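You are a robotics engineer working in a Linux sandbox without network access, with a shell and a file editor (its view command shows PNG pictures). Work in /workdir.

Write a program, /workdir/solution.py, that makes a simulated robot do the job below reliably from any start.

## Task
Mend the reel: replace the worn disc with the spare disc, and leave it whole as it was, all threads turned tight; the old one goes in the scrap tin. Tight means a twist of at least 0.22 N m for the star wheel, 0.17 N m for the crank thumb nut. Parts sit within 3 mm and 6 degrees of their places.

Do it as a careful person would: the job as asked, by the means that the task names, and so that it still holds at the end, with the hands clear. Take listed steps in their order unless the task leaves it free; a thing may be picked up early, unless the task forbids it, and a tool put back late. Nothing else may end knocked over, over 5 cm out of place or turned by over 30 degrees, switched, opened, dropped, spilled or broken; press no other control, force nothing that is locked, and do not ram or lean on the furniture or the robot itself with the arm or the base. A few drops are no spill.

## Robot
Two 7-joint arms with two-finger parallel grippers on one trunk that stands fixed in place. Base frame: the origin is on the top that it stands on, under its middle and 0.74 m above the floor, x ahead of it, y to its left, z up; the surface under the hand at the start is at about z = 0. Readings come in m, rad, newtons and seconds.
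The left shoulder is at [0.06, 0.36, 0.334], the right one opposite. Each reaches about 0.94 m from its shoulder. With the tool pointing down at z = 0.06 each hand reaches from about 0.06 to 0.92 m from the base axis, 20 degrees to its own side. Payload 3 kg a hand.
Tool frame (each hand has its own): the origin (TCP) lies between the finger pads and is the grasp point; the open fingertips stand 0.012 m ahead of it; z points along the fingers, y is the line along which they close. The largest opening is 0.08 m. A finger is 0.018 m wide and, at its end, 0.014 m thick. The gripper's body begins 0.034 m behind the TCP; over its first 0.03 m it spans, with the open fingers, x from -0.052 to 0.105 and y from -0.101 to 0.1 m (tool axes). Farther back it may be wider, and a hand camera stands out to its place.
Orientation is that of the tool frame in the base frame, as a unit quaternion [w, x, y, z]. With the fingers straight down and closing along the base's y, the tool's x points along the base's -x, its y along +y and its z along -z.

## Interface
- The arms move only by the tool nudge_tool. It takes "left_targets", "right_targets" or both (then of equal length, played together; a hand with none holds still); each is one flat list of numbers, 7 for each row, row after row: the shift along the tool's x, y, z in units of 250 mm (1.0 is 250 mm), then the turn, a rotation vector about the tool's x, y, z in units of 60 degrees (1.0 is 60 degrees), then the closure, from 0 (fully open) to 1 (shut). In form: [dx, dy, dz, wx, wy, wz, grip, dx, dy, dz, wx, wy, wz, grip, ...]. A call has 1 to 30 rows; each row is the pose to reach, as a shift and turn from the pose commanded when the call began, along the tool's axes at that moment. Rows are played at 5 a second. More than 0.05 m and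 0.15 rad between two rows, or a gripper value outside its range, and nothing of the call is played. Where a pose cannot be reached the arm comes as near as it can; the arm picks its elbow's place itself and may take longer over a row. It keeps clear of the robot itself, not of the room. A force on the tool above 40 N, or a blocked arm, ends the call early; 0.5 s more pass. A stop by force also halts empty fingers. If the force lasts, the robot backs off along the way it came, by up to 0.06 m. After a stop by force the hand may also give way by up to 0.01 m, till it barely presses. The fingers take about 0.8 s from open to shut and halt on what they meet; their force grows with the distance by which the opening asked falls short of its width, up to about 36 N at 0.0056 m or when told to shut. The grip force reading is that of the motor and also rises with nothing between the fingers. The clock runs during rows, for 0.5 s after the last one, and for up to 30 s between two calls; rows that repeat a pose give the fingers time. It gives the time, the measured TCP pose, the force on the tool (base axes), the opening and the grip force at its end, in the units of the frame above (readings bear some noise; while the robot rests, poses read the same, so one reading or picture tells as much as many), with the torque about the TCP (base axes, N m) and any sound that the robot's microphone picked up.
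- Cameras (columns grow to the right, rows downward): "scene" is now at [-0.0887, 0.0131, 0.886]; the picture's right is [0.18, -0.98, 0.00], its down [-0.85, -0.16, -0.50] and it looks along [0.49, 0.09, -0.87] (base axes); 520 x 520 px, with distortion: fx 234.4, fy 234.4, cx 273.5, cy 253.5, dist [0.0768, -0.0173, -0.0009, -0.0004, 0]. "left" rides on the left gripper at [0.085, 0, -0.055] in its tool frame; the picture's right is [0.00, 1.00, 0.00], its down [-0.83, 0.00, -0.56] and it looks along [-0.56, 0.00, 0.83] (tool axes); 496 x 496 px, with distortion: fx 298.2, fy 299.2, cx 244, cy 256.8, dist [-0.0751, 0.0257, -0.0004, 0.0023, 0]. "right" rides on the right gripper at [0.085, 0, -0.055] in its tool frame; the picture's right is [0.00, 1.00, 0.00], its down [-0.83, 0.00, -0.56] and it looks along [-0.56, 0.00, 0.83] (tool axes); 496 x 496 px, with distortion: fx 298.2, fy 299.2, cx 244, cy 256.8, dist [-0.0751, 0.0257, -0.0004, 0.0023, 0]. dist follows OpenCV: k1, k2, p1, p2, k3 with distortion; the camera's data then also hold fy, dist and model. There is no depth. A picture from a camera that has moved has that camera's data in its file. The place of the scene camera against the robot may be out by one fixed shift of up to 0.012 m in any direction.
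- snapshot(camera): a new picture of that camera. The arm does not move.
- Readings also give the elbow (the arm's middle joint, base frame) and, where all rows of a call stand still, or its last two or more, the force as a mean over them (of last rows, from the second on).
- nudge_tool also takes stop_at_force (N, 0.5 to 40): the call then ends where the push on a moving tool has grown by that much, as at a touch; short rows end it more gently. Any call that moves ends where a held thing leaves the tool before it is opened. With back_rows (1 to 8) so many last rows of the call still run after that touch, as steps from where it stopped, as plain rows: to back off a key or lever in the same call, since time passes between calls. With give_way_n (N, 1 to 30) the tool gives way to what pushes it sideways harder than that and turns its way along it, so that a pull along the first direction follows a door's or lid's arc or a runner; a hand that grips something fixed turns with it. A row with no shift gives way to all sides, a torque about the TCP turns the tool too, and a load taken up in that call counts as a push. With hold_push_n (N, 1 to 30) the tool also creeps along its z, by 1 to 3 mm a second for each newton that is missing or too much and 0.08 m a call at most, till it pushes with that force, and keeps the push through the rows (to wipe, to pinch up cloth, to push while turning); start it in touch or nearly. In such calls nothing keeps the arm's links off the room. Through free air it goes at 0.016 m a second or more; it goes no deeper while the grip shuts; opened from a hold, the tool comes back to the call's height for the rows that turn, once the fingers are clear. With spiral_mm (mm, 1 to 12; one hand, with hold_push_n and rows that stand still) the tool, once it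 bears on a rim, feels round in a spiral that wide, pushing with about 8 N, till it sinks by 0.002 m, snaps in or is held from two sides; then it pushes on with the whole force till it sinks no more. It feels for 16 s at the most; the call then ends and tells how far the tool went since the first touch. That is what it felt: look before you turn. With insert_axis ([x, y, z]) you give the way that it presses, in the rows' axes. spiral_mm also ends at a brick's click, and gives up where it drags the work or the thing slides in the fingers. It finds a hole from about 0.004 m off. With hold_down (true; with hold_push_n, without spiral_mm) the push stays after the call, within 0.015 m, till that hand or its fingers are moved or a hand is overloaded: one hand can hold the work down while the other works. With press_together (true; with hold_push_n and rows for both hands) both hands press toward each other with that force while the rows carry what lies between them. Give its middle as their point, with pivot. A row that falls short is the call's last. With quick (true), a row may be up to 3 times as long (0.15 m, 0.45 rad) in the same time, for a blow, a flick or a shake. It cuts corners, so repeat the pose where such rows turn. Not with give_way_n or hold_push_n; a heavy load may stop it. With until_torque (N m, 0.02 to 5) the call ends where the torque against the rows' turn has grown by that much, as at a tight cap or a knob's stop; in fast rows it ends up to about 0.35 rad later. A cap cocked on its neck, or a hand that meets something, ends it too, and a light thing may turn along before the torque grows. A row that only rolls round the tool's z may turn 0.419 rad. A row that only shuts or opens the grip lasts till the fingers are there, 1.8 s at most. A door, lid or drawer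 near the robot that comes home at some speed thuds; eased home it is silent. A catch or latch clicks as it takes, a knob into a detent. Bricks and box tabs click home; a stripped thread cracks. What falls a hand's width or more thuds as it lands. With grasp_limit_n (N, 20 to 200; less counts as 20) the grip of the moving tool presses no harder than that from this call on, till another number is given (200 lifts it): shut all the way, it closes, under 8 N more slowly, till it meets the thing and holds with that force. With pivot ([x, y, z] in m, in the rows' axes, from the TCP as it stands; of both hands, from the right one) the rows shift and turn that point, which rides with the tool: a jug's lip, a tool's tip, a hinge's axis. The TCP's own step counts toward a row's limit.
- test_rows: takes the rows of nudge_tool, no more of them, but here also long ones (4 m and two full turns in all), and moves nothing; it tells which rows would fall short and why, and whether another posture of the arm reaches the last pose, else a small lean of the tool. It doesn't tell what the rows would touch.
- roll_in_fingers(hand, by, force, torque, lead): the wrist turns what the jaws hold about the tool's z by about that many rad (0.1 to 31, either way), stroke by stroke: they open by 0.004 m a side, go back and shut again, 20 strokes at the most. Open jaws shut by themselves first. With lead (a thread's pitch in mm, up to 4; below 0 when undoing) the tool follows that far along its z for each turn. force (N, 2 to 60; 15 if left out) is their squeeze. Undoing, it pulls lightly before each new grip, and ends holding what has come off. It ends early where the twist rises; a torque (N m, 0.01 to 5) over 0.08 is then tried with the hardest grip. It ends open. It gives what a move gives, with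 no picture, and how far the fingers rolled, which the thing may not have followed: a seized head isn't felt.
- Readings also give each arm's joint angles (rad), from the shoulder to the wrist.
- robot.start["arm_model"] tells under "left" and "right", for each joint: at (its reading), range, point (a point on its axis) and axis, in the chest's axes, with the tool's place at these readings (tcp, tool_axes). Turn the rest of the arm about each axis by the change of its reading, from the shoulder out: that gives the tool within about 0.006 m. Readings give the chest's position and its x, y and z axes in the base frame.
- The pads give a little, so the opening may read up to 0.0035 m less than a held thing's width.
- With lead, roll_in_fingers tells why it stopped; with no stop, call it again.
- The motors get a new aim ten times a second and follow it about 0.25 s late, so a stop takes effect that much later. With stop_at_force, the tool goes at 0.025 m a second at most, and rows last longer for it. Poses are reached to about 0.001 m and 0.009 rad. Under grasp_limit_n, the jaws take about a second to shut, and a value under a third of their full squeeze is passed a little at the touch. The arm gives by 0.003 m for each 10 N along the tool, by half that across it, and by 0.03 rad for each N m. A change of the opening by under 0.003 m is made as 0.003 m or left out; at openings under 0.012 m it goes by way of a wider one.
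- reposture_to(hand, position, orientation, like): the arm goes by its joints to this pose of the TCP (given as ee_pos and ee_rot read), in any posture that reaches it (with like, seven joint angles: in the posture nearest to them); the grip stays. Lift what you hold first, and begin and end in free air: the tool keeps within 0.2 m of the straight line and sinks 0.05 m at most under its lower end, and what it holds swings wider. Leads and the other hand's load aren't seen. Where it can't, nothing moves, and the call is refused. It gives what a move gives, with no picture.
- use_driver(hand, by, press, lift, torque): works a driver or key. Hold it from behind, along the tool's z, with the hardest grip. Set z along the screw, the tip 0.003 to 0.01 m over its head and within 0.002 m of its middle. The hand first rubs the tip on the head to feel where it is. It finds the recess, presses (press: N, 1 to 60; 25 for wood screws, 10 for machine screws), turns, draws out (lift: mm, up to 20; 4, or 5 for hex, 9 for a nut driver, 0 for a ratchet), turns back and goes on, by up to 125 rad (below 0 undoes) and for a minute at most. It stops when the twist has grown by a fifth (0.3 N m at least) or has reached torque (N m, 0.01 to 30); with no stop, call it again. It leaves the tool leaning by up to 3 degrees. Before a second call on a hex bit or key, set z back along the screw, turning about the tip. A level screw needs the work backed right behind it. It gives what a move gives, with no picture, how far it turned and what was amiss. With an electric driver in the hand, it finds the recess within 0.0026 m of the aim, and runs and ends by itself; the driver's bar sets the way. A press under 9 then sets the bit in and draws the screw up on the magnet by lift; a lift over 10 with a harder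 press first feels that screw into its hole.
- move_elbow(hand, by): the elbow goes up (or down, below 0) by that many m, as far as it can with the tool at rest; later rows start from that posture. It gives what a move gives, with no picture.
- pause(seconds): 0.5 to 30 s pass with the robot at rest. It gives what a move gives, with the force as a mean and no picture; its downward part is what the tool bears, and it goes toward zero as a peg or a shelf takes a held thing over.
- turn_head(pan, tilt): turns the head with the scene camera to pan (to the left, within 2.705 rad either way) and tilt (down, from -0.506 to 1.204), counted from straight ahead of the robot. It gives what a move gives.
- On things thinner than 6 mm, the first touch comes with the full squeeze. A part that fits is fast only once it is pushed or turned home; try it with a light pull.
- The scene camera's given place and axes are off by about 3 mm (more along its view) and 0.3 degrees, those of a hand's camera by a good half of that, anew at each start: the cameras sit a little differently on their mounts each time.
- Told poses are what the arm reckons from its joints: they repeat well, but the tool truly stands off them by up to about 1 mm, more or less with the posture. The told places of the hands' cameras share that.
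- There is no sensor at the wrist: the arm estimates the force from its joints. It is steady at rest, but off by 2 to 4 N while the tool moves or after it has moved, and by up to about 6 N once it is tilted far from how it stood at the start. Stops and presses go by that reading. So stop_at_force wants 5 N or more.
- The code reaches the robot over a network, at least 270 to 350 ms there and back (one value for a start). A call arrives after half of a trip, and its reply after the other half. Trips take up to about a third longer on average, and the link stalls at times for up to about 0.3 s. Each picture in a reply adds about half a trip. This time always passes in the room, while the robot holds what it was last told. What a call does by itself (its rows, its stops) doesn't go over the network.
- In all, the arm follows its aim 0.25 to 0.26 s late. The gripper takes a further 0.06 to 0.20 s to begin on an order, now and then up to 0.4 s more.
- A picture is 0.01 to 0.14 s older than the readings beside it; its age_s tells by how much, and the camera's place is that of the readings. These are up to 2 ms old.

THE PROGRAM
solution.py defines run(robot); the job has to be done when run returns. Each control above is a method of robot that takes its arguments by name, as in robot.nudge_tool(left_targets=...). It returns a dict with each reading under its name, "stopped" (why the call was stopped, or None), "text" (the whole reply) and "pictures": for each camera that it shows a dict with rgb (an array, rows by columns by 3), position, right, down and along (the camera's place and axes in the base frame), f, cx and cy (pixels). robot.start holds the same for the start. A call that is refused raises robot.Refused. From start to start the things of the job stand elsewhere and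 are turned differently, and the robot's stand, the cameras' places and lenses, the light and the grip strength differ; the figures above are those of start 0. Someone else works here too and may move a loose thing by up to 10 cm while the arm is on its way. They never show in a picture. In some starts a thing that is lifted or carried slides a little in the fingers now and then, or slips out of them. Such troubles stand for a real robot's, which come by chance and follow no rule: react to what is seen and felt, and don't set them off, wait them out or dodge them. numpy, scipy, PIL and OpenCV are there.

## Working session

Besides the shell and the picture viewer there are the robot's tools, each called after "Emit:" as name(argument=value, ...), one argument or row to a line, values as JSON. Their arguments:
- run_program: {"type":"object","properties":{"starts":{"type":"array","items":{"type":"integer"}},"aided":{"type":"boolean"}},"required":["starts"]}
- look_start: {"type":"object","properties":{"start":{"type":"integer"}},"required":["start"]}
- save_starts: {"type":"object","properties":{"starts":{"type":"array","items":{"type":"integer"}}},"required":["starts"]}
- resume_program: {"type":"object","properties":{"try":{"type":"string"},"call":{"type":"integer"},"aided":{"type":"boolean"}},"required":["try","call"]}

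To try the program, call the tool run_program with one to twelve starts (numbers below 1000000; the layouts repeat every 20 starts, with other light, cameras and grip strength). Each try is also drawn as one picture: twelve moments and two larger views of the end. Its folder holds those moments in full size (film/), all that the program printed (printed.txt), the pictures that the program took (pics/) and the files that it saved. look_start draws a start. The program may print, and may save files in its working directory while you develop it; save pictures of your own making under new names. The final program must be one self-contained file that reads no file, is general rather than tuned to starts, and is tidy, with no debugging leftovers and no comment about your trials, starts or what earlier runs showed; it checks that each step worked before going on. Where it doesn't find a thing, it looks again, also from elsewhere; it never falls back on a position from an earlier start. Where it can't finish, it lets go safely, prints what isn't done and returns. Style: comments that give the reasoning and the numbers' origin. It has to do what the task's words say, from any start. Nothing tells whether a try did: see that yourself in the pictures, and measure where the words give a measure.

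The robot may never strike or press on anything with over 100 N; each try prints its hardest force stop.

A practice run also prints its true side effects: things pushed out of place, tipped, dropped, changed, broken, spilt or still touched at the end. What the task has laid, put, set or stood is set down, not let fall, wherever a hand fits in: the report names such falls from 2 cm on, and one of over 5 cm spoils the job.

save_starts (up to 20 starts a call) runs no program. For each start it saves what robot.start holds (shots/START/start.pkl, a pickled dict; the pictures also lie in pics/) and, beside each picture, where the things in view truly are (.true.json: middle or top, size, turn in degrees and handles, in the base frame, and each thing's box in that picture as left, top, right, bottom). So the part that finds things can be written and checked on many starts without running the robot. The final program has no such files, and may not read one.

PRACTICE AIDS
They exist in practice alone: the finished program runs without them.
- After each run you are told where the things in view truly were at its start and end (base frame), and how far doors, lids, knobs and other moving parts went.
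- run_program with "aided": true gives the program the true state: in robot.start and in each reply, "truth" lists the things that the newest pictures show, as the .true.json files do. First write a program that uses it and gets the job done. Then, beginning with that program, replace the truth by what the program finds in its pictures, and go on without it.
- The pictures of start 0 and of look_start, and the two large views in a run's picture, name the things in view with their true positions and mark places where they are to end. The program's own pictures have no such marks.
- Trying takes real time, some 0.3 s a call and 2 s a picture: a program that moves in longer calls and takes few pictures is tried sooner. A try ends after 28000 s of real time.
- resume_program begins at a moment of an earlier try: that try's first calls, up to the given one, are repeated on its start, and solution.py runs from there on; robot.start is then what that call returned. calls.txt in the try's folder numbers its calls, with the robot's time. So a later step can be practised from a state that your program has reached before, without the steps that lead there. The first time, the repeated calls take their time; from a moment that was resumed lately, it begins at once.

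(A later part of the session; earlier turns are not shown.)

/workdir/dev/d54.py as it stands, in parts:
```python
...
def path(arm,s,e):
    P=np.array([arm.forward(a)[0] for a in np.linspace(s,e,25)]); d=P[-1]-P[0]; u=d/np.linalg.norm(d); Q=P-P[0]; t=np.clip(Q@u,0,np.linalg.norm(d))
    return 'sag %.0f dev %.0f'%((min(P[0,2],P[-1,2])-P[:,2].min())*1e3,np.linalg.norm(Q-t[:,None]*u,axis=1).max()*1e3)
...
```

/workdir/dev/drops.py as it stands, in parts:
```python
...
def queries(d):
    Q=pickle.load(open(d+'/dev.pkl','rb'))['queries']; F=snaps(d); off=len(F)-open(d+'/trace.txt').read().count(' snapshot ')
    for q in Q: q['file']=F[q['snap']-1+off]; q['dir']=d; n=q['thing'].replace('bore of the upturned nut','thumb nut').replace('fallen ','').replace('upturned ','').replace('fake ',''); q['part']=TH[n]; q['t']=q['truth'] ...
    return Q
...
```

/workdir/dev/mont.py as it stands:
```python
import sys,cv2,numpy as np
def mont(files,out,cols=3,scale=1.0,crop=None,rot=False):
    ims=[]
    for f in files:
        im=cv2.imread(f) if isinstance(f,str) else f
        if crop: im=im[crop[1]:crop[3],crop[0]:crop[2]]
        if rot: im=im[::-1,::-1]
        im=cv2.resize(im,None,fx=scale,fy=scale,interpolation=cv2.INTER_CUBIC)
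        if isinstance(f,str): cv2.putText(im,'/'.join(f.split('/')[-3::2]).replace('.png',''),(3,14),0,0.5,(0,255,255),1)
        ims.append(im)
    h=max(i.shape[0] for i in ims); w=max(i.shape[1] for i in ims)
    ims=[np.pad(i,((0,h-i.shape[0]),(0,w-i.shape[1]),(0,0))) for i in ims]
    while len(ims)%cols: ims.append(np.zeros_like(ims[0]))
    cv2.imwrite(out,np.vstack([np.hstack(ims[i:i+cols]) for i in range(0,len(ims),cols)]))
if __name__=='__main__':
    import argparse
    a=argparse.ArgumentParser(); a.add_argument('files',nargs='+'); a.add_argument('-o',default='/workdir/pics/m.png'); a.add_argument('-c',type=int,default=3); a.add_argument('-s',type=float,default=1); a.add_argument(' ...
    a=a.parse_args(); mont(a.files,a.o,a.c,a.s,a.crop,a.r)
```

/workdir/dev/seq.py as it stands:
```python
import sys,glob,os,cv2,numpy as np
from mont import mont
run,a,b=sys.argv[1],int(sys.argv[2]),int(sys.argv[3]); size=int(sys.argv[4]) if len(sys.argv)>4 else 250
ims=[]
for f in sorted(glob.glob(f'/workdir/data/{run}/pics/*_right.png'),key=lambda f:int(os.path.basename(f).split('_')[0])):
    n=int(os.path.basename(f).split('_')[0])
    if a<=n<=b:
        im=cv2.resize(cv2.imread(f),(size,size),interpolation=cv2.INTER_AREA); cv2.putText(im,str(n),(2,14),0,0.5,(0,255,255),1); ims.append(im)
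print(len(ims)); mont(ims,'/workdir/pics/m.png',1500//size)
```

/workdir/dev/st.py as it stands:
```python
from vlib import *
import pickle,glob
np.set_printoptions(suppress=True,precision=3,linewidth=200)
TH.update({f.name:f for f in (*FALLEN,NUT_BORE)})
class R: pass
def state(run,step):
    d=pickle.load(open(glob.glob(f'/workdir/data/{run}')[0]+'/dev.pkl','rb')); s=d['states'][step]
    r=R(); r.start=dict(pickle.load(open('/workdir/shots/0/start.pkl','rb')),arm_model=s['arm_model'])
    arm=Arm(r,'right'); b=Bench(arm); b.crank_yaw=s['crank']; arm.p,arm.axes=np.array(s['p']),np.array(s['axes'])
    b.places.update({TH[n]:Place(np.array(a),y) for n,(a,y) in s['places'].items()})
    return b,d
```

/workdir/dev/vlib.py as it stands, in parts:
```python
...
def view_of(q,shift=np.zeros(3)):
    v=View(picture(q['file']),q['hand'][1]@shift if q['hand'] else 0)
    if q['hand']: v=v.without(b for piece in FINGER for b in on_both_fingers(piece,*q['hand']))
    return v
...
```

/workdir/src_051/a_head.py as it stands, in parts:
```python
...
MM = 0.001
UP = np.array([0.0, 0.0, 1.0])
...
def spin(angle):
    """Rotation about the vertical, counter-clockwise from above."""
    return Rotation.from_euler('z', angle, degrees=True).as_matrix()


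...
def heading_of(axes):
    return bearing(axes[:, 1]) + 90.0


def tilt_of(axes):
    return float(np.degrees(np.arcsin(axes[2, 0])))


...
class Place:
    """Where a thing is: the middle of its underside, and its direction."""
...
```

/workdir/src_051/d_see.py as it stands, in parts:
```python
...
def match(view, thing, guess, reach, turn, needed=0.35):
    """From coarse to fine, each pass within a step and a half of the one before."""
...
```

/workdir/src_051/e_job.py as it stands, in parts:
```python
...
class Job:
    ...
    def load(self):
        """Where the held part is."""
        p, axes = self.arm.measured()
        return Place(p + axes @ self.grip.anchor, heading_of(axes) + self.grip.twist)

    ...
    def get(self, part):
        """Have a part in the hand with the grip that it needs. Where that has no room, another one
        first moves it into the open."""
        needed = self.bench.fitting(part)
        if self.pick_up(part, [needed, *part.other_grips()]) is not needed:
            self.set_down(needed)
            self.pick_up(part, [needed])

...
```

```bash
cd /workdir/dev; cat harness.py; cat tr.sh
```

```text
# ---- dev harness
import pickle, traceback, time
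NAMES = {NUT: 'crank thumb nut', CRANK: 'reel crank', STAR: 'star wheel', SLEEVE: 'spacer sleeve', COVER: 'drag cover', PLATE: 'pressure plate',
         WORN: 'worn disc', SPARE: 'spare disc', TIN: 'troll scrap', LEAFLET: 'leaflet', REEL: 'drag cover', NUT_BORE: 'crank thumb nut'}
class Dev: truth = {}; known = {}; queries = []; snaps = 0; job = None; log = None; low = {}; hand = None
def true_place(thing, T):
    thing = thing.upright or thing; t = T.get(NAMES[thing]) or (T.get('scrap tin') if thing is TIN else None)
    if not t: return None
    c = np.array(t.get('centre', t.get('top')), float); yaw = t['yaw']
    c -= spin(yaw) @ [{CRANK: 0.0125, STAR: 0.00235}.get(thing, 0), 0, 0]
    c[2] = (t.get('foot_top_z') or [0])[0] if thing not in (REEL, TIN, LEAFLET) else 0
    return Place(c, yaw)
def err(thing, place):
    tp = true_place(thing, Dev.truth) or thing in (REEL, LEAFLET) and true_place(thing, Dev.known)
    if not tp or not place: return f'true {tp and tp.at}'
    return f'err {((place.at - tp.at) * 1e3).round(1)} {wrap(place.yaw - tp.yaw, thing.period or 1e-9):.1f} tilt {(Dev.truth.get(NAMES[thing.upright or thing]) or {}).get("tilt")}'
def note(view, thing, guess, reach, turn, kind, score, place):
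    tp = true_place(thing, Dev.truth); j = Dev.job
    Dev.queries.append(dict(snap=Dev.snaps, kind=kind, thing=thing.name, guess=guess and (guess.at.copy(), guess.yaw), reach=reach, turn=turn, score=score, found=place and (place.at.copy(), place.yaw),
        true=tp and (tp.at, tp.yaw), truth=Dev.truth, hand=(*j.arm.measured(), j.arm.read('opening')), held=j.held and (j.held.name, j.grip.anchor, j.grip.twist, j.grip.tilt),
        shift=np.median(j.camera_shifts or [np.zeros(3)], axis=0), places={t.name: (p.at.copy(), p.yaw) for t, p in j.places.items() if p}))
def find(view, thing, guess, reach, turn, least=FOUND):
    score, place = match(view, thing, guess, reach, turn); note(view, thing, guess, reach, turn, 'near', score, place)
    line = f'    find {thing.name} snap {Dev.snaps} score {score:.2f} moved {((place.at - guess.at) * 1e3).round(1)[:2]} {wrap(place.yaw - guess.yaw):.1f} {err(thing, place)}'
    Dev.log.write(line + '\n')
    if score <= least: 'stats' in TOPPLE or print(line)
    else: Dev.low[thing.name] = min(Dev.low.get(thing.name, 1), round(score, 2))
    return place if score > least else None
_likeliest, _candidates = likeliest, candidates
def candidates(view, thing, spots, reach):
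    found = _candidates(view, thing, spots, reach); Dev.found.append([round(s, 2) for s, _ in found[:2]]); return found
def likeliest(view, thing, spots, reach, least):
    Dev.found = []; fit = _likeliest(view, thing, spots, reach, least); pose, place = fit or (thing, None); note(view, pose, None, None, None, 'any', 0, place)
    line = f'    likeliest {pose.name} snap {Dev.snaps} z {view.eye[2]:.2f} {Dev.found} {np.round(view.colour(bodies_of(pose, place)), 2) if fit else ""} {err(pose, place)}'
    Dev.log.write(line + '\n')
    if Dev.job.steps: print(line)
    return fit
class Spy:
    def __init__(s, robot): s.r = robot; s.start = robot.start; s.Refused = robot.Refused; s.n = 0; s.log = Dev.log = open('trace.txt', 'w'); s.ymin = 0; s.t = 0; s.spirals = 0
    def __getattr__(s, name):
        f = getattr(s.r, name)
        def call(**kw):
            try: rep = f(**kw)
            except s.r.Refused as e:
                s.log.write(f'REFUSED {name} {e}\n'); print('  REFUSED', name, str(e)[:200]); raise
            s.n += 1; s.spirals += 'spiral_mm' in kw
            if rep.get('stopped') and 'left the tool' in rep['stopped']: print('  SLIP', s.n, np.round(rep['right_ee_pos'], 3), name)
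            if name == 'snapshot':
                Dev.snaps += 1; Dev.truth = {t['name']: t for t in rep.get('truth', [])}; Dev.known.update(Dev.truth)
            who = '/'.join(fr.name for fr in traceback.extract_stack()[-6:-1] if fr.name not in ('play', 'call', 'run', 'mend', 'carry_out', '<genexpr>'))
            if 'right_ee_pos' in rep:
                g = lambda v, k=1, n=1: ' '.join('%.*f' % (n, x * k) for x in v)
                w, x, y, z = rep['right_ee_rot']; R = Rotation.from_quat([x, y, z, w]).as_matrix(); s.ymin = min(s.ymin, rep['right_elbow'][1])
                s.log.write(f"{s.n} t{rep['t']:.0f} {who} p {g(rep['right_ee_pos'], 1000)} h {heading_of(R):.1f} F {g(rep['right_force'])} Tz {rep['right_torque'][2]} w {rep['right_opening'] * 1000:.1f} ff {rep['right_finger_force']}"
                            + (f" q {g(rep['right_joint angles'], 1, 2)}" if name in ('reposture_to', 'move_elbow') or 'rise' in who else '') + f" {(rep.get('stopped') or '')[-110:]} {rep.get('sound') or ''}\n")
                if rep.get('sound'): print('  SOUND', s.n, rep['sound'])
                s.t = rep['t']
            else: s.log.write(f"{s.n} {who} {name} {rep['text'][:160] if name == 'test_rows' else Dev.snaps}\n")
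            s.log.flush()
            return rep
        return call
class DevJob(Job):
    states = {}; i = -1
    def survey(job):
        if not RESUME:
            super().survey(); print('shaft', (job.shaft * 1e3).round(2), 'crank', round(job.bench.crank_yaw, 1), {t.name: err(t, job.places[t]) for t in (SPARE,)}); return
        things = {t.name: t for t in NAMES}; job.i = RESUME['step'] - 1
        job.places.update({things[n]: Place(np.array(a), y) for n, (a, y) in RESUME['places'].items()})
        job.arm.p, job.arm.axes, job.arm.closure, job.ceiling, job.camera_shifts = np.array(RESUME['p']), np.array(RESUME['axes']), RESUME['grip'], RESUME['ceiling'], RESUME['shifts']
        job.settled = [things[n] for n in RESUME['settled']]; job.bench.crank_yaw = job.star_yaw = RESUME['crank']; job.way = Approach(np.zeros(3), np.eye(3), None, None, 0)
        if 'lost' in RESUME:
            job.arm.catch_up = job.arm.catch_up; job.arm.p, job.arm.axes = job.arm.measured(); job.arm.jaws(0.036); job.places.pop(things[RESUME['lost']], None); job.missing[things[RESUME['lost']]] = job.arm.p.copy(); job.take_stock()
    def next_step(job):
        todo = super().next_step(); job.i += 1; r = job.robot
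        if not job.held: job.states[job.i] = dict(places={t.name: (p.at.tolist(), float(p.yaw)) for t, p in job.places.items()}, p=job.arm.p.tolist(), axes=job.arm.axes.tolist(), grip=float(job.arm.closure), ceiling=float(job.ceiling),
            shifts=np.array(job.camera_shifts).tolist(), crank=job.bench.crank_yaw, settled=[p.name for p in job.settled], step=job.i, call=r.n + (RESUME['call'] if RESUME else 0), arm_model=r.start['arm_model'])
        line = f'{job.i} {todo and todo[0].__name__} {todo and todo[1].name} c{r.n} t{r.t:.0f} sp{r.spirals}'
        Dev.log.write(f'STEP {line} shaft {(job.shaft[:2] * 1000).round(2)}\n'); job.steps.append(line)
        return todo
    armed = False; quiet = False
    def glide(job, way):
        if not (job.armed and job.held): return super().glide(way)
        arm, play = job.arm, job.arm.play
        def dropping(poses):
            del arm.play; job.armed = False; P = np.array([arm.p] + [p for p, _, _ in poses]); run = np.cumsum(np.linalg.norm(np.diff(P, axis=0), axis=1) + 0.004)
            n = int(np.searchsorted(run, job.rng.uniform(0, run[-1]))); wide = 1 - min(0.08, job.grip.width + 0.014) / 0.08; poses = poses + poses[-1:] * 3
            job.dropped = ((poses[n][0] - job.shaft) @ spin(job.places[REEL].yaw) * 1e3).round()
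            if n > 24: play(poses[:n - 8]); poses, n = poses[n - 8:], 8
            play(poses[:n] + [(p, a, wide) for p, a, _ in poses[n:n + 2]]); raise Lost('dropped')
        arm.play = dropping
        try: return super().glide(way)
        finally: arm.__dict__.pop('play', None)
    def trial(job, part, action):
        job.armed, job.dropped, notes, c0 = True, None, [], job.robot.n
        try: action(); trouble = None
        except Trouble as t: trouble = t
        job.armed = False; Dev.known.pop(NAMES[part], None); rest = None; c1 = job.robot.n
        for k in range(7):
            try:
                try:
                    if trouble: notes.append(str(trouble)[-26:]); Dev.log.write(f'TROUBLE {trouble}\n'); Job.recover(job, trouble)
                finally: rest = rest or Dev.known.get(NAMES[part])
                for lying in FALLEN:
                    if lying in job.places: notes.append('stand'); job.stand_up(lying)
                if job.bench.on_reel(part):
                    notes.append('shaft'); job.unscrew(part) if part in THREADS else job.grip_on_reel(part, job.headings(part)); job.lift_off(); job.off_in_grip()
                elif part in job.places: job.get(part)
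                else: trouble = None; continue
                break
            except (Trouble, job.robot.Refused) as t:
                trouble = t
                if 'nowhere' in str(t) and 'nowhere' in notes[-1] or 'get at' in str(t): notes.append(str(t)[-26:]); break
        now = Dev.known.get(NAMES[part]); ok = job.held is part and now and (now.get('tilt', 0) < 10 or part in (SLEEVE, WORN) and now['tilt'] > 170)
        print('OK ' if ok else 'BAD', part.name, f'c{c1} s{Dev.snaps}', job.dropped, rest and (((np.array(rest['centre']) - job.shaft) @ spin(job.places[REEL].yaw) * 1e3).round().tolist(), rest.get('tilt')), notes[1:] if job.dropped is not None else notes)
        if not ok and not job.held:
            job.missing.pop(part, None)
            for t in [f for f in FALLEN if f.upright is part] + [part]: job.places.pop(t, None)
            if now: c = np.array(now['centre']); HeightMap.ROBOT.append((circle(c[0], c[1], part.radius * 0.8), c[2] + 0.015))
            if now and c[2] > 0.07: raise KeyError('on the reel')
        return ok
    def mend(job):
        if 'experiment' in globals(): job.survey(); job.steps.append('exp'); return experiment(job)
        if 'stats' not in TOPPLE: return super().mend()
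        job.survey(); job.rng = np.random.default_rng(int(job.robot.t * 100))
        for part in STACK:
            park = lambda: job.set_down(job.bench.fitting(part))
            ok = job.trial(part, lambda: (job.remove(part), park()))
            for k in range(2 if part is CRANK else 1): ok = ok and job.trial(part, lambda: (job.offer(job.headings(part)), park()))
            if job.held: park()
    def way_up(job, part, place):
        global match
        m, scores = match, []
        def match(*a): r = m(*a); scores.append(round(r[0], 2)); return r
        try: pose = super().way_up(part, place)
        finally: match = m
        note(None, part, place, 0, 0, 'slant', 0, None); print(file=Dev.log, *('    way up', pose.name, scores, 'snap', Dev.snaps, 'tilt', (Dev.truth.get(NAMES[part]) or {}).get('tilt'))); return pose
    def released_twist(job, part):
        t = super().released_twist(part); print(f'  twist {part.name} {t:.2f} to seat {job.turn_to_seat(part):.0f} call {job.robot.n}'); return t
    def recover(job, trouble):
        print('  at', job.steps[-1:], 'call', job.robot.n); Dev.log.write(f'TROUBLE {trouble}\n')
        if 'stats' in TOPPLE: raise KeyError('trouble')
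        super().recover(trouble)
        print('  recovered', job.robot.n, {n: (t.get('centre'), t.get('tilt')) for n, t in Dev.known.items() if t.get('tilt')})
def run(robot):
    np.set_printoptions(suppress=True); robot = Spy(robot); Dev.known.update({t['name']: t for t in robot.start.get('truth', [])}); Dev.truth = dict(Dev.known)
    if RESUME: robot.start = dict(robot.start, arm_model=RESUME['arm_model'])
    job = Dev.job = DevJob(robot); job.steps = []; t0 = time.process_time()
    try: job.carry_out()
    except Exception: print(traceback.format_exc(limit=-3)[:700])
    print('END', job.steps[-1:], 'calls', robot.n, 't', robot.t, 'cpu', round(time.process_time() - t0), 'elbow y', robot.ymin, 'shaft', REEL in job.places and (job.shaft[:2] * 1e3).round(2), 'low', Dev.low)
    pickle.dump(dict(queries=Dev.queries, states=job.states), open('dev.pkl', 'wb'))
#!/bin/bash
awk -v a=$2 -v b=$3 '$1+0>=a && $1+0<=b {p=1} $1+0>b {p=0} p' /workdir/data/$1/trace.txt | grep -v "test_rows every\|snapshot\|find s[cp]" | sed 's/l changed by as much.*/STOP/; s/ Tz [-0-9.]*//; s/ ff [-0-9.]*//' | cut -c1-175; echo
```

```bash
cd /workdir/dev; cat > d74.py <<'E'
from drops import *
rows=[]
for d in sorted(glob.glob('/workdir/data/0[2-5]*')):
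    if not os.path.exists(d+'/dev.pkl'): continue
    try: Q=queries(d)
    except Exception as e: continue
    last=None
    for q in Q:
        if q.get('held') and q['held'][0]==q['thing'] and q['true'] and q['guess'] and q['t'] and q['thing']==q['part'].name:
            p,axes,o=q['hand']; e=(q['true'][0]-q['guess'][0])*1000; h=heading_of(axes); eh=e@spin(h)
            seen=((q['found'][0]-q['guess'][0])*1000)@spin(h)
            rows.append((d[-12:],q['snap'],q['thing'],p[2],eh,seen,q['t'].get('tilt'),o,q['score']))
            if np.linalg.norm(eh)>2.0 or np.linalg.norm(seen)>2.0 or (q['t'].get('tilt') or 0)>3: print(d.split('/')[-1],q['snap'],q['thing'].ljust(15),'z %.0f'%(p[2]*1000),'true',eh.round(1),'seen',seen.round(1)[:2],'tilt',q['t'].get('tilt'),'w %.1f'%(o*1000),'score %.2f'%q['score'])
print(len(rows))
E
timeout 500 python d74.py 2>&1 | tail -90
```

```text
Traceback (most recent call last):
  File "/workdir/dev/d74.py", line 11, in <module>
    seen=((q['found'][0]-q['guess'][0])*1000)@spin(h)
           ~^^^^^^^^^
KeyError: 'found'
```

```bash
cd /workdir/dev; sed -i "s/if q.get('held') and/if q.get('found') and q.get('held') and/" d74.py; timeout 500 python d74.py 2>&1 | tail -90
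```

```text
031_start40 35 pressure plate  z 16 true [3.3 0.6 0. ] seen [ 2.9 -0.1] tilt 0 w 41.6 score 0.70
031_start41 67 crank           z 203 true [-2.4  0.3 -2.7] seen [0.9 0. ] tilt 0 w 21.3 score 0.24
031_start55 30 spare disc      z 16 true [ 2.1 -0.2  0. ] seen [ 1.9 -0.1] tilt 0 w 41.8 score 0.62
031_start55 34 spare disc      z 17 true [ 3.  -0.6  0. ] seen [ 2.3 -0.5] tilt 0 w 41.8 score 0.68
033_start42 37 spare disc      z 16 true [ 3.4 -0.4 -0. ] seen [ 3.2 -0.1] tilt 0 w 42.0 score 0.63
033_start42 38 spare disc      z 206 true [ 1.3 -0.2 -3.3] seen [ 0.7 -0.3] tilt 3 w 41.6 score 0.62
033_start43 56 crank           z 203 true [-3.4 -0.  -3.9] seen [-4.9  0.7] tilt 1 w 21.4 score 0.20
033_start47 46 sleeve          z 205 true [-0.   0.9 -1.1] seen [2.1 0.3] tilt 0 w 16.1 score 0.42
033_start58 38 spare disc      z 16 true [2.  0.4 0. ] seen [2.  0.2] tilt 0 w 41.8 score 0.72
033_start58 43 pressure plate  z 16 true [ 3.1 -0.3 -0. ] seen [2.7 0.4] tilt 0 w 41.5 score 0.74
033_start59 30 spare disc      z 16 true [ 2.1 -0.4 -0. ] seen [2.  0.3] tilt 0 w 41.7 score 0.68
033_start65 30 spare disc      z 16 true [3.6 0.5 0. ] seen [ 3.  -0.1] tilt 0 w 41.8 score 0.65
033_start65 46 sleeve          z 205 true [ 0.4  0.4 -2.1] seen [2.2 0.3] tilt 0 w 16.2 score 0.39
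037_start90 17 sleeve          z 205 true [-0.4  0.2 -1.4] seen [2.2 0. ] tilt 0 w 16.9 score 0.47
037_start90 35 pressure plate  z 16 true [ 3.3 -0.5  0. ] seen [ 3.1 -0.2] tilt 0 w 41.9 score 0.78
037_start90 51 star wheel      z 204 true [ 1.5 -0.8 -1.2] seen [ 1.6 -0.1] tilt 0 w 45.2 score 0.42
037_start92 15 star wheel      z 204 true [-1.9 -0.3 -2. ] seen [0.8 0.4] tilt 0 w 44.6 score 0.40
039_start101 59 crank           z 203 true [ 0.5 -0.2 -1.7] seen [ 2.4 -0.3] tilt 0 w 21.3 score 0.25
040_start102 30 spare disc      z 16 true [ 3.2 -0.5  0. ] seen [1.8 0.2] tilt 0 w 41.5 score 0.67
040_start115 30 spare disc      z 17 true [ 2.  -0.2 -0. ] seen [ 2.  -0.2] tilt 0 w 41.6 score 0.59
040_start115 57 sleeve          z 15 true [ 0.4 -0.5  0. ] seen [0.  0.3] tilt 180 w 16.2 score 0.27
040_start115 58 sleeve          z 206 true [-0.   0.4  0.2] seen [0.2 0.1] tilt 180 w 16.0 score 0.65
040_start115 63 star wheel      z 203 true [-2.   0.5 -1. ] seen [-1.8  0.2] tilt 0 w 44.8 score 0.43
040_start116 49 cover           z 207 true [ 1.4  0.6 -1.4] seen [0.1 0.1] tilt 0 w 54.5 score 0.57
040_start116 63 crank           z 13 true [-1.5  1.5  0. ] seen [-0.3 -0.1] tilt 0 w 21.6 score 0.49
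040_start117 55 sleeve          z 15 true [2.  0.7 0. ] seen [-0.2  0.4] tilt 0 w 16.2 score 0.74
040_start117 61 star wheel      z 203 true [ 1.8 -0.9 -1.5] seen [ 2.9 -0.3] tilt 0 w 45.2 score 0.40
040_start119 31 spare disc      z 16 true [ 2.9 -0.3  0. ] seen [2.7 0.1] tilt 0 w 41.6 score 0.70
040_start119 32 spare disc      z 206 true [ 1.5  0.4 -4.7] seen [1.  0.4] tilt 2 w 41.4 score 0.31
040_start119 40 spare disc      z 206 true [ 0.8 -0.5 -7.5] seen [ 2.3 -0.6] tilt 2 w 41.2 score 0.45
040_start119 73 crank           z 204 true [ 0.7  0.4 -5.9] seen [5.5 0.5] tilt 1 w 21.6 score 0.20
048_start140 104 sleeve          z 16 true [ 0.2 -0.2  0. ] seen [-0.6  0.2] tilt 180 w 16.8 score 0.67
048_start140 115 sleeve          z 15 true [0.3 0.6 0. ] seen [-0.3  0. ] tilt 179 w 16.2 score 0.69
048_start140 207 worn disc       z 16 true [0.1 0.2 0. ] seen [-0.2  0.4] tilt 180 w 44.8 score 0.63
048_start141 10 thumb nut       z 206 true [-0.1 -0.4  0.7] seen [-2.5 -0. ] tilt 0 w 24.0 score 0.59
048_start146 159 pressure plate  z 16 true [3.7 0.5 0. ] seen [3.6 0.4] tilt 0 w 41.8 score 0.74
048_start146 177 worn disc       z 16 true [-0.5  0.2 -3. ] seen [ 0.5 -0.4] tilt 17 w 41.8 score 0.42
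048_start148 57 crank           z 13 true [-1.9  0.6 -0. ] seen [-0.4  0.1] tilt 0 w 21.4 score 0.48
048_start148 115 cover           z 18 true [ 0.  -0.2  0. ] seen [3.  0.2] tilt 0 w 54.7 score 0.32
048_start148 157 pressure plate  z 16 true [2.3 0.2 0. ] seen [2.3 0.1] tilt 0 w 41.6 score 0.75
048_start152 157 pressure plate  z 16 true [4.5 0.5 0. ] seen [3.7 0.3] tilt 1 w 41.8 score 0.68
048_start156 41 thumb nut       z 15 true [ 1.3 -0.3  0. ] seen [-2.6 -0. ] tilt 180 w 23.7 score 0.44
048_start156 93 sleeve          z 15 true [ 0.1 -0.2  0. ] seen [-0.3 -0.2] tilt 180 w 16.9 score 0.59
048_start156 99 sleeve          z 15 true [-0.2 -0.2  0. ] seen [ 0.1 -0.1] tilt 180 w 17.2 score 0.60
048_start156 133 worn disc       z 246 true [2.  0.6 0.2] seen [1.4 0.4] tilt 0 w 41.4 score 0.46
049_start176 139 worn disc       z 246 true [ 2.1 -0.5 -0.5] seen [1.6 0.2] tilt 0 w 41.8 score 0.46
049_start176 157 worn disc       z 17 true [-0.1  0.8  0. ] seen [-0.2  0.3] tilt 180 w 44.2 score 0.58
049_start176 161 worn disc       z 16 true [-0.6 -0.8 -0. ] seen [ 0.5 -0.4] tilt 180 w 41.8 score 0.55
050_start174 114 pressure plate  z 16 true [3.4 0.  0. ] seen [3.3 0.1] tilt 0 w 41.8 score 0.69
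908
```

```bash
cd /workdir/dev; nproc; cat > d75.py <<'E'
from drops import *
from multiprocessing import Pool
cv2.setNumThreads(1)
def job(d):
    rows=[]
    if not os.path.exists(d+'/dev.pkl'): return rows
    try: Q=queries(d)
    except Exception as e: return rows
    for q in Q:
        if q.get('found') and q.get('held') and q['held'][0]==q['thing'] and q['true'] and q['guess'] and q['t'] and q['thing']==q['part'].name and (q['t'].get('tilt') or 0)<10:
            p,axes,o=q['hand']; h=heading_of(axes); eh=((q['true'][0]-q['guess'][0])*1000)@spin(h)
            if p[2]<0.15: continue
            v=view_of(q,q['shift']); R=[]
            for dz in range(2,-10,-1):
                s,pl=match(v,q['part'],Place(q['guess'][0]+dz*MM*UP,q['guess'][1]),6*MM,10); R.append(np.r_[s,((pl.at-q['guess'][0])*1000)@spin(h),pl.yaw-q['guess'][1]])
            rows.append((d.split('/')[-1],q['snap'],q['thing'],eh,np.array(R),tilt_of(axes)))
    return rows
if __name__=='__main__':
    with Pool(os.cpu_count()) as P: rows=sum(P.map(job,sorted(glob.glob('/workdir/data/0[3-5]*')),1),[])
    pickle.dump(rows,open('held.pkl','wb')); print(len(rows))
E
time timeout 570 python d75.py 2>&1 | tail
```

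```text
2
540
real	6m19.740s
user	11m34.713s
sys	0m1.170s
```

```bash
cd /workdir/dev; cat > d76.py <<'E'
import pickle,numpy as np
np.set_printoptions(suppress=True,precision=1,linewidth=200)
rows=pickle.load(open('held.pkl','rb'))
for name in sorted({r[2] for r in rows}):
    R=[r for r in rows if r[2]==name]
    best=[r[4][r[4][:,0].argmax()] for r in R]; zero=[r[4][2] for r in R]
    e3=np.array([b[1:4]-r[3] for b,r in zip(best,R)]); e0=np.array([b[1:4]-r[3] for b,r in zip(zero,R)]); t=np.array([r[3] for r in R])
    gain=np.array([b[0]/z[0] for b,z in zip(best,zero)])
    print(name,len(R),'3D err mean',e3.mean(0),'sd',e3.std(0),'| 2D',e0.mean(0),e0.std(0),'| true',t.mean(0),t.std(0),'gain pct',np.percentile(gain,[50,90,97]).round(2).tolist())
    for b,z,r,g in zip(best,zero,R,gain):
        if np.linalg.norm(r[3])>2 or g>1.25 or abs(z[1])>2: print('    ',r[0],r[1],'true',r[3],'3D',b[1:4],'%.2f'%b[0],'2D',z[1:4],'%.2f'%z[0])
E
python d76.py
```

```text
cover 72 3D err mean [-0.4 -0.1 -0.2] sd [0.5 0.4 0.7] | 2D [-0.3 -0.1  0.1] [0.5 0.4 0.4] | true [ 0.2 -0.  -0.1] [0.6 0.4 0.4] gain pct [1.0, 1.12, 1.17]
     040_start116 49 true [ 1.4  0.6 -1.4] 3D [0.1 0.1 0. ] 0.57 2D [0.1 0.1 0. ] 0.57
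crank 83 3D err mean [ 0.3 -0.   0. ] sd [0.5 0.4 0.5] | 2D [ 0.4 -0.   0.2] [0.8 0.4 0.9] | true [ 0.2  0.1 -0.2] [0.7 0.4 0.9] gain pct [1.0, 1.3, 1.73]
     031_start41 67 true [-2.4  0.3 -2.7] 3D [-1.6  0.1 -2. ] 0.43 2D [0.9 0.  0. ] 0.24
     033_start43 56 true [-3.4 -0.  -3.9] 3D [-3.8  0.6 -4. ] 0.37 2D [-4.9  0.7  0. ] 0.20
     033_start44 12 true [ 1.   0.1 -0.2] 3D [ 0.8  0.1 -1. ] 0.48 2D [1.1 0.2 0. ] 0.35
     033_start58 64 true [-0.6  0.3 -0.5] 3D [-0.5  0.  -1. ] 0.43 2D [-0.1  0.   0. ] 0.33
     039_start101 59 true [ 0.5 -0.2 -1.7] 3D [-0.  -0.2 -2. ] 0.41 2D [ 2.4 -0.3  0. ] 0.25
     040_start110 12 true [-0.1 -0.2 -0.2] 3D [ 0.4  0.3 -1. ] 0.43 2D [0.9 0.3 0. ] 0.34
     040_start112 12 true [-0.1  0.2 -0.7] 3D [ 0.5  0.3 -1. ] 0.43 2D [0.9 0.3 0. ] 0.31
     040_start117 73 true [ 0.5 -0.1  0.2] 3D [1.2 0.3 1. ] 0.44 2D [0.6 0.3 0. ] 0.34
     040_start118 12 true [0.6 0.2 0.4] 3D [0.8 0.3 1. ] 0.43 2D [-0.7  0.2  0. ] 0.29
     040_start119 73 true [ 0.7  0.4 -5.9] 3D [ 0.1  0.3 -5. ] 0.39 2D [5.5 0.5 0. ] 0.20
     050_start163 64 true [ 0.6 -0.2  0.4] 3D [0.9 0.4 1. ] 0.44 2D [0.6 0.4 0. ] 0.33
pressure plate 70 3D err mean [-0.3  0.  -0.4] sd [0.5 0.4 0.9] | 2D [-0.2  0.   0.1] [0.5 0.4 0.4] | true [ 0.4  0.  -0.1] [0.7 0.4 0.4] gain pct [1.04, 1.12, 1.15]
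sleeve 71 3D err mean [-1.6  0.1 -0.9] sd [0.7 0.4 0.5] | 2D [-0.1  0.1  0.2] [0.8 0.4 0.4] | true [ 0.1  0.  -0.2] [0.6 0.4 0.4] gain pct [1.09, 1.19, 1.46]
     033_start44 17 true [-0.6 -0.1 -0.4] 3D [-1.8  0.3 -2. ] 0.71 2D [1.3 0.2 0. ] 0.51
     033_start47 46 true [-0.   0.9 -1.1] 3D [-1.   0.3 -2. ] 0.64 2D [2.1 0.3 0. ] 0.42
     033_start65 46 true [ 0.4  0.4 -2.1] 3D [-1.8  0.1 -3. ] 0.60 2D [2.2 0.3 0. ] 0.39
     037_start90 17 true [-0.4  0.2 -1.4] 3D [-2.1  0.1 -3. ] 0.70 2D [2.2 0.  0. ] 0.47
     048_start156 77 true [ 1.1  0.2 -0.6] 3D [-1.7  0.1 -2. ] 0.69 2D [1.4 0.2 0. ] 0.54
spare disc 30 3D err mean [ 0.1 -0.1  1.3] sd [0.4 0.4 0.7] | 2D [-0.1 -0.1  0.5] [0.5 0.4 1.7] | true [ 0.5  0.1 -0.5] [0.5 0.4 1.7] gain pct [1.16, 1.34, 1.64]
     031_start40 31 true [1.1 0.2 0.1] 3D [ 0.8 -0.6  1. ] 0.67 2D [ 0.5 -0.4  0. ] 0.53
     033_start42 38 true [ 1.3 -0.2 -3.3] 3D [ 0.7 -0.3  0. ] 0.62 2D [ 0.7 -0.3  0. ] 0.62
     033_start46 42 true [0.2 0.8 0.6] 3D [0.7 0.1 2. ] 0.63 2D [ 0.3 -0.1  0. ] 0.47
     033_start61 36 true [ 1.1 -0.4  0.3] 3D [0.8 0.  2. ] 0.65 2D [0.2 0.  0. ] 0.47
     040_start116 39 true [ 1.   0.8 -0.5] 3D [0.8 0.  2. ] 0.57 2D [ 0.3 -0.   0. ] 0.45
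     040_start117 41 true [ 0.5 -0.4 -0.3] 3D [0.5 0.1 2. ] 0.67 2D [-0.2  0.2  0. ] 0.51
     040_start119 32 true [ 1.5  0.4 -4.7] 3D [ 1.1  0.2 -3. ] 0.56 2D [1.  0.4 0. ] 0.31
     040_start119 40 true [ 0.8 -0.5 -7.5] 3D [ 0.4 -0.4 -5. ] 0.72 2D [ 2.3 -0.6  0. ] 0.45
star wheel 81 3D err mean [-1.3  0.2 -0.5] sd [0.8 0.5 0.6] | 2D [-0.3  0.1  0.3] [0.7 0.5 0.5] | true [ 0.3 -0.1 -0.3] [0.6 0.5 0.5] gain pct [1.03, 1.12, 1.26]
     033_start47 51 true [-0.5 -0.1 -1.8] 3D [-2.  0. -2.] 0.44 2D [ 0.2 -0.2  0. ] 0.35
     037_start90 51 true [ 1.5 -0.8 -1.2] 3D [-0.8  0.1 -2. ] 0.48 2D [ 1.6 -0.1  0. ] 0.42
     037_start92 15 true [-1.9 -0.3 -2. ] 3D [-2.2  0.3 -2. ] 0.52 2D [0.8 0.4 0. ] 0.40
     040_start115 63 true [-2.   0.5 -1. ] 3D [-4.3  0.2 -2. ] 0.54 2D [-1.8  0.2  0. ] 0.43
     040_start117 61 true [ 1.8 -0.9 -1.5] 3D [ 0.5 -0.1 -2. ] 0.52 2D [ 2.9 -0.3  0. ] 0.40
thumb nut 91 3D err mean [-1.2 -0.2 -0.7] sd [0.6 0.4 0.6] | 2D [-0.5 -0.2 -0.2] [0.6 0.4 0.4] | true [-0.   0.1  0.2] [0.5 0.4 0.4] gain pct [1.01, 1.15, 1.21]
     033_start44 66 true [-0.1  0.4 -0.1] 3D [-0.8  0.1 -1. ] 0.62 2D [0.4 0.2 0. ] 0.49
     048_start141 10 true [-0.1 -0.4  0.7] 3D [-1.3 -0.   1. ] 0.68 2D [-2.5 -0.   0. ] 0.59
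worn disc 42 3D err mean [-0.5  0.  -1.3] sd [0.5 0.4 1.1] | 2D [-0.1  0.   0.1] [0.5 0.4 0.3] | true [ 0.3  0.1 -0.1] [0.8 0.4 0.3] gain pct [1.06, 1.18, 1.24]
     040_start109 23 true [-0.4  0.4  0.1] 3D [-0.1  0.4 -2. ] 0.60 2D [-0.1  0.2  0. ] 0.43
     048_start156 133 true [2.  0.6 0.2] 3D [ 1.   0.4 -1. ] 0.53 2D [1.4 0.4 0. ] 0.46
     049_start176 139 true [ 2.1 -0.5 -0.5] 3D [ 1.4 -0.1 -7. ] 0.52 2D [1.6 0.2 0. ] 0.46
```

```bash
cd /workdir/dev; cat > d77.py <<'E'
import pickle,numpy as np
np.set_printoptions(suppress=True,precision=1,linewidth=200)
rows=pickle.load(open('held.pkl','rb'))
for k in (0.9,0.85,0.8):
  print('k',k)
  for name in sorted({r[2] for r in rows}):
    R=[r for r in rows if r[2]==name]
    pick=lambda A: next(a for a in A[2:] if a[0]>=k*A[2:,0].max())
    best=[pick(r[4]) for r in R]
    e3=np.array([b[1:4]-r[3] for b,r in zip(best,R)])
    print(' ',name,len(R),'err mean',e3.mean(0),'sd',e3.std(0),'max',np.abs(e3).max(0),'min score %.2f'%min(b[0] for b in best))
    if k==0.85:
      for b,r in zip(best,R):
        if np.linalg.norm(r[3])>1.7 or np.linalg.norm(b[[1,3]])>1.7: print('      ',r[0],r[1],'true',r[3],'seen',b[1:4],'%.2f'%b[0])
E
python d77.py
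```

```text
k 0.9
  cover 72 err mean [-0.4 -0.1 -0. ] sd [0.5 0.4 0.5] max [1.5 1.3 1.4] min score 0.51
  crank 83 err mean [ 0.2 -0.   0. ] sd [0.5 0.4 0.4] max [1.4 1.1 1.9] min score 0.29
  pressure plate 70 err mean [-0.2  0.  -0.1] sd [0.5 0.4 0.5] max [1.4 0.9 1.5] min score 0.50
  sleeve 71 err mean [-0.8  0.1 -0.3] sd [0.7 0.4 0.5] max [2.5 1.  1.3] min score 0.47
  spare disc 30 err mean [-0.1 -0.1  0.2] sd [0.4 0.4 0.9] max [0.9 0.9 3.3] min score 0.45
  star wheel 81 err mean [-0.5  0.1  0.2] sd [0.6 0.5 0.4] max [2.  1.3 1.1] min score 0.38
  thumb nut 91 err mean [-0.7 -0.2 -0.4] sd [0.6 0.4 0.5] max [2.4 1.  1.6] min score 0.57
  worn disc 42 err mean [-0.2  0.  -0.3] sd [0.5 0.4 0.6] max [1.3 0.9 1.4] min score 0.49
k 0.85
  cover 72 err mean [-0.3 -0.1  0.1] sd [0.5 0.4 0.4] max [1.5 1.3 1.4] min score 0.51
       040_start116 22 true [ 1.5  0.9 -0.1] seen [0.  0.2 0. ] 0.51
       040_start116 49 true [ 1.4  0.6 -1.4] seen [0.1 0.1 0. ] 0.57
       048_start140 117 true [1.3 0.1 1.1] seen [ 0.1 -0.3  0. ] 0.66
  crank 83 err mean [ 0.2 -0.   0. ] sd [0.5 0.4 0.4] max [1.4 1.1 1.9] min score 0.29
       031_start41 67 true [-2.4  0.3 -2.7] seen [-1.6  0.1 -2. ] 0.43
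       033_start43 56 true [-3.4 -0.  -3.9] seen [-3.3  0.8 -3. ] 0.35
       039_start101 59 true [ 0.5 -0.2 -1.7] seen [ 0.5 -0.3 -1. ] 0.39
       040_start119 73 true [ 0.7  0.4 -5.9] seen [ 0.5  0.4 -4. ] 0.35
  pressure plate 70 err mean [-0.2  0.   0.1] sd [0.5 0.4 0.4] max [1.4 0.9 1.2] min score 0.50
       033_start61 41 true [ 1.7 -0.4 -0.3] seen [ 0.3 -0.1  0. ] 0.66
       048_start156 117 true [ 1.6  0.4 -0.5] seen [ 1.  -0.1  0. ] 0.65
       049_start176 123 true [ 1.8 -0.2  0.3] seen [1.4 0.1 0. ] 0.65
       050_start167 195 true [ 1.6 -0.5 -0.5] seen [1.2 0.2 0. ] 0.69
  sleeve 71 err mean [-0.3  0.1  0. ] sd [0.6 0.4 0.4] max [1.6 1.1 1.3] min score 0.47
       033_start65 46 true [ 0.4  0.4 -2.1] seen [ 1.   0.2 -1. ] 0.51
       037_start90 17 true [-0.4  0.2 -1.4] seen [-0.6 -0.  -2. ] 0.66
       040_start107 20 true [-0.2 -0.3  0.2] seen [-1.5  0.3 -1. ] 0.76
       040_start113 17 true [-0.5  0.  -0.8] seen [-2. -0. -1.] 0.66
  spare disc 30 err mean [-0.1 -0.1  0.2] sd [0.4 0.4 0.9] max [0.9 0.9 3.3] min score 0.45
       033_start42 38 true [ 1.3 -0.2 -3.3] seen [ 0.7 -0.3  0. ] 0.62
       040_start119 32 true [ 1.5  0.4 -4.7] seen [ 1.1  0.1 -2. ] 0.53
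       040_start119 40 true [ 0.8 -0.5 -7.5] seen [ 0.4 -0.4 -5. ] 0.72
  star wheel 81 err mean [-0.4  0.1  0.2] sd [0.6 0.5 0.4] max [2.  1.3 1.2] min score 0.38
       033_start47 51 true [-0.5 -0.1 -1.8] seen [-0.8  0.1 -1. ] 0.41
       037_start90 51 true [ 1.5 -0.8 -1.2] seen [ 1.6 -0.1  0. ] 0.42
       037_start92 15 true [-1.9 -0.3 -2. ] seen [-0.8  0.3 -1. ] 0.47
       040_start115 63 true [-2.   0.5 -1. ] seen [-2.9  0.2 -1. ] 0.51
       040_start117 61 true [ 1.8 -0.9 -1.5] seen [ 1.7 -0.1 -1. ] 0.48
  thumb nut 91 err mean [-0.6 -0.2 -0.3] sd [0.6 0.4 0.4] max [2.4 1.  1.4] min score 0.54
       040_start107 10 true [-0.1  0.3  0.4] seen [-1.8 -0.1 -1. ] 0.64
       040_start107 77 true [-0.6  0.2  0.1] seen [-1.9  0.4 -1. ] 0.66
       040_start110 65 true [-0.8  0.7 -0.2] seen [-1.4 -0.1 -1. ] 0.64
       048_start141 10 true [-0.1 -0.4  0.7] seen [-2.5 -0.   0. ] 0.59
       049_start176 14 true [-1.4  0.1  1. ] seen [-1.7 -0.2  0. ] 0.68
  worn disc 42 err mean [-0.1  0.  -0.1] sd [0.5 0.4 0.4] max [1.1 1.  1.1] min score 0.46
       048_start156 133 true [2.  0.6 0.2] seen [1.4 0.4 0. ] 0.46
       049_start176 139 true [ 2.1 -0.5 -0.5] seen [1.6 0.2 0. ] 0.46
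k 0.8
  cover 72 err mean [-0.3 -0.1  0.1] sd [0.5 0.4 0.4] max [1.5 1.3 1.4] min score 0.51
  crank 83 err mean [ 0.2 -0.   0. ] sd [0.5 0.4 0.4] max [1.4 1.1 1.9] min score 0.29
  pressure plate 70 err mean [-0.2  0.   0.1] sd [0.5 0.4 0.4] max [1.4 0.9 1.2] min score 0.50
  sleeve 71 err mean [-0.2  0.1  0.1] sd [0.7 0.4 0.4] max [1.6 1.1 1.1] min score 0.47
  spare disc 30 err mean [-0.1 -0.1  0.3] sd [0.4 0.4 1. ] max [0.9 0.9 3.5] min score 0.45
  star wheel 81 err mean [-0.4  0.1  0.2] sd [0.6 0.5 0.4] max [2.  1.3 1.3] min score 0.36
  thumb nut 91 err mean [-0.5 -0.2 -0.2] sd [0.6 0.4 0.4] max [2.4 1.  1.2] min score 0.50
  worn disc 42 err mean [-0.1  0.   0. ] sd [0.5 0.4 0.4] max [1.1 0.9 1.1] min score 0.46
```

```bash
cd /workdir/dev; python seq.py 051_start203 619 770 187
```

```text
26
```

View /workdir/pics/m.png

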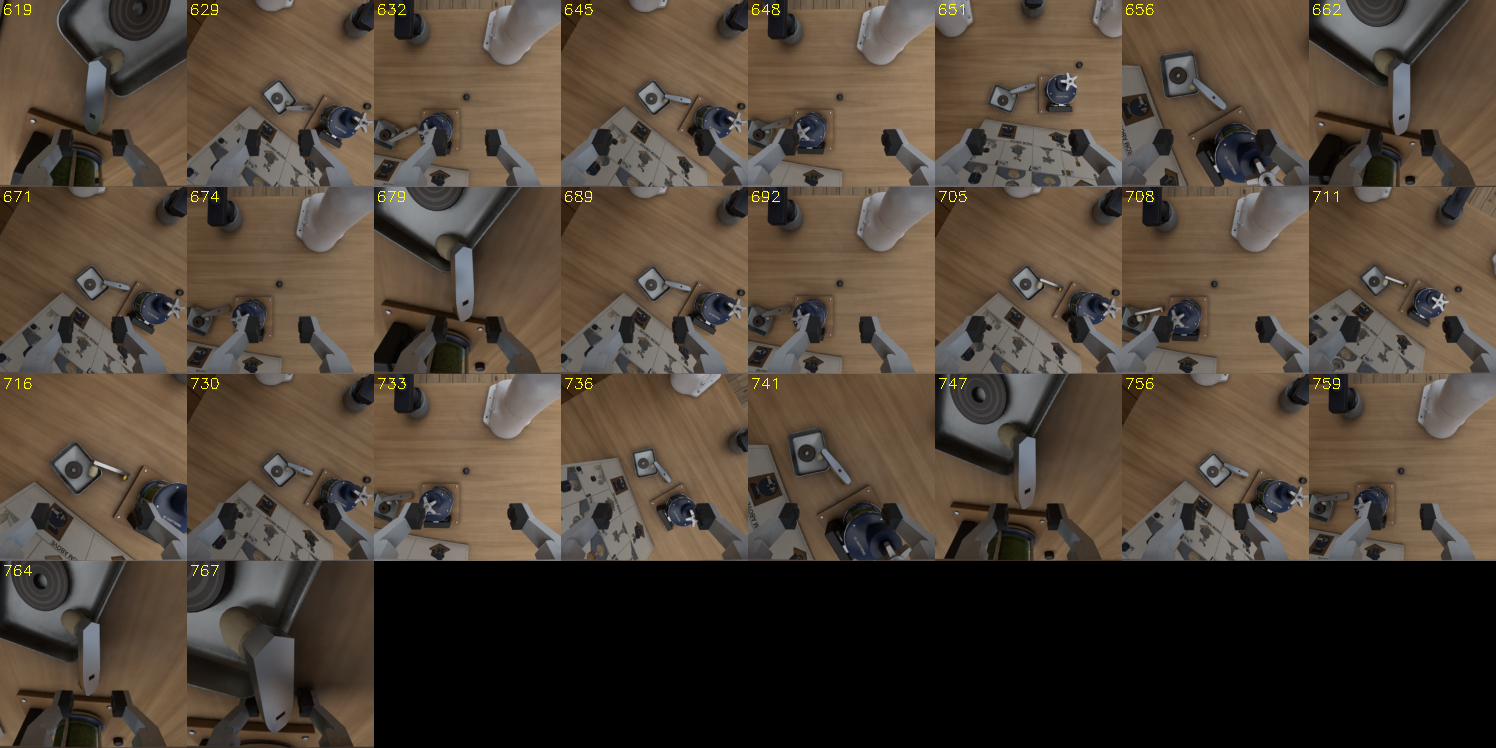

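```bash
cd /workdir/dev; cat > eyes.py <<'E'
import sys,glob,os,json,numpy as np
for f in sorted(glob.glob(f'/workdir/data/{sys.argv[1]}/pics/*_right.json'),key=lambda f:int(os.path.basename(f).split('_')[0])):
    j=json.load(open(f)); print(os.path.basename(f).split('_')[0],'%.2f'%j['position'][2],end=' | ')
print()
E
python eyes.py 051_start204; python eyes.py 051_start207
```

```text
000 0.48 | 002 0.48 | 006 0.62 | 010 0.48 | 015 0.33 | 021 0.33 | 026 0.48 | 031 0.30 | 036 0.48 | 041 0.30 | 174 0.26 | 183 0.12 | 193 0.26 | 203 0.12 | 208 0.28 | 262 0.26 | 272 0.12 | 282 0.26 | 290 0.12 | 301 0.33 | 311 0.17 | 320 0.30 | 330 0.17 | 340 0.31 | 346 0.19 | 351 0.19 | 356 0.19 | 358 0.17 | 363 0.18 | 364 0.18 | 370 0.16 | 377 0.44 | 380 0.44 | 386 0.17 | 389 0.11 | 391 0.11 | 398 0.31 | 403 0.32 | 410 0.17 | 413 0.12 | 415 0.12 | 422 0.31 | 427 0.32 | 433 0.17 | 436 0.12 | 438 0.12 | 445 0.31 | 450 0.32 | 456 0.12 | 459 0.07 | 461 0.07 | 467 0.26 | 472 0.28 | 479 0.12 | 482 0.07 | 484 0.07 | 491 0.26 | 542 0.27 | 548 0.12 | 551 0.07 | 553 0.07 | 560 0.26 | 564 0.28 | 565 0.28 | 572 0.12 | 575 0.07 | 577 0.07 | 583 0.26 | 711 0.28 | 712 0.28 | 716 0.44 | 720 0.30 | 
000 0.46 | 002 0.46 | 006 0.62 | 009 0.48 | 014 0.33 | 019 0.33 | 024 0.48 | 029 0.30 | 034 0.48 | 039 0.33 | 173 0.26 | 189 0.12 | 193 0.44 | 196 0.44 | 205 0.26 | 214 0.12 | 220 0.28 | 274 0.26 | 284 0.12 | 293 0.26 | 302 0.12 | 313 0.32 | 321 0.17 | 332 0.34 | 342 0.17 | 352 0.34 | 359 0.19 | 361 0.17 | 365 0.18 | 366 0.18 | 372 0.17 | 375 0.12 | 378 0.12 | 384 0.31 | 388 0.32 | 394 0.17 | 397 0.12 | 400 0.12 | 407 0.31 | 411 0.32 | 417 0.17 | 421 0.12 | 423 0.12 | 429 0.31 | 433 0.32 | 439 0.12 | 442 0.07 | 444 0.07 | 451 0.26 | 455 0.27 | 461 0.12 | 464 0.07 | 466 0.07 | 474 0.26 | 526 0.28 | 534 0.12 |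 537 0.07 | 539 0.07 | 545 0.26 | 550 0.28 | 551 0.28 | 557 0.12 | 560 0.07 | 563 0.07 | 569 0.26 | 686 0.28 | 687 0.28 | 691 0.44 | 695 0.30 | 
```

```bash
cd /workdir/data; n=$(grep -n snapshot 051_start204/calls.txt | sed -n 30p | cut -d: -f1); sed -n "$((n-3)),$((n+9))p" 051_start204/calls.txt; echo; n=$(grep -n snapshot 051_start207/calls.txt | sed -n 10p | cut -d: -f1); sed -n "$((n-1)),$((n+16))p" 051_start207/calls.txt; cat > /workdir/solution.py <<'E'
def run(robot):
    s = robot.start
    print({k: v for k, v in s.items() if k.startswith('right') or k in ('stopped', 't')})
    robot.snapshot(camera='scene'); robot.snapshot(camera='right')
E
cp /workdir/solution.py /workdir/dev/peek.py
```

```text
321 754.5 s test_rows
322 755.8 s nudge_tool
323 758.2 s nudge_tool
324 758.6 s snapshot
325 760.1 s nudge_tool
326 762.8 s nudge_tool
327 766.6 s nudge_tool
328 769.5 s nudge_tool
329 771.5 s reposture_to
330 771.9 s test_rows
331 772.2 s snapshot
332 777.4 s reposture_to
333 777.7 s test_rows

141 296.0 s nudge_tool
142 296.4 s snapshot
143 298.4 s test_rows
144 305.2 s nudge_tool
145 306.3 s reposture_to
146 307.5 s nudge_tool
147 311.8 s nudge_tool
148 315.7 s nudge_tool
149 316.5 s test_rows
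150 319.7 s nudge_tool
151 320.8 s reposture_to
152 322.1 s nudge_tool
153 326.3 s nudge_tool
154 328.1 s nudge_tool
155 329.5 s nudge_tool
156 329.8 s snapshot
157 332.9 s nudge_tool
158 334.9 s reposture_to
```

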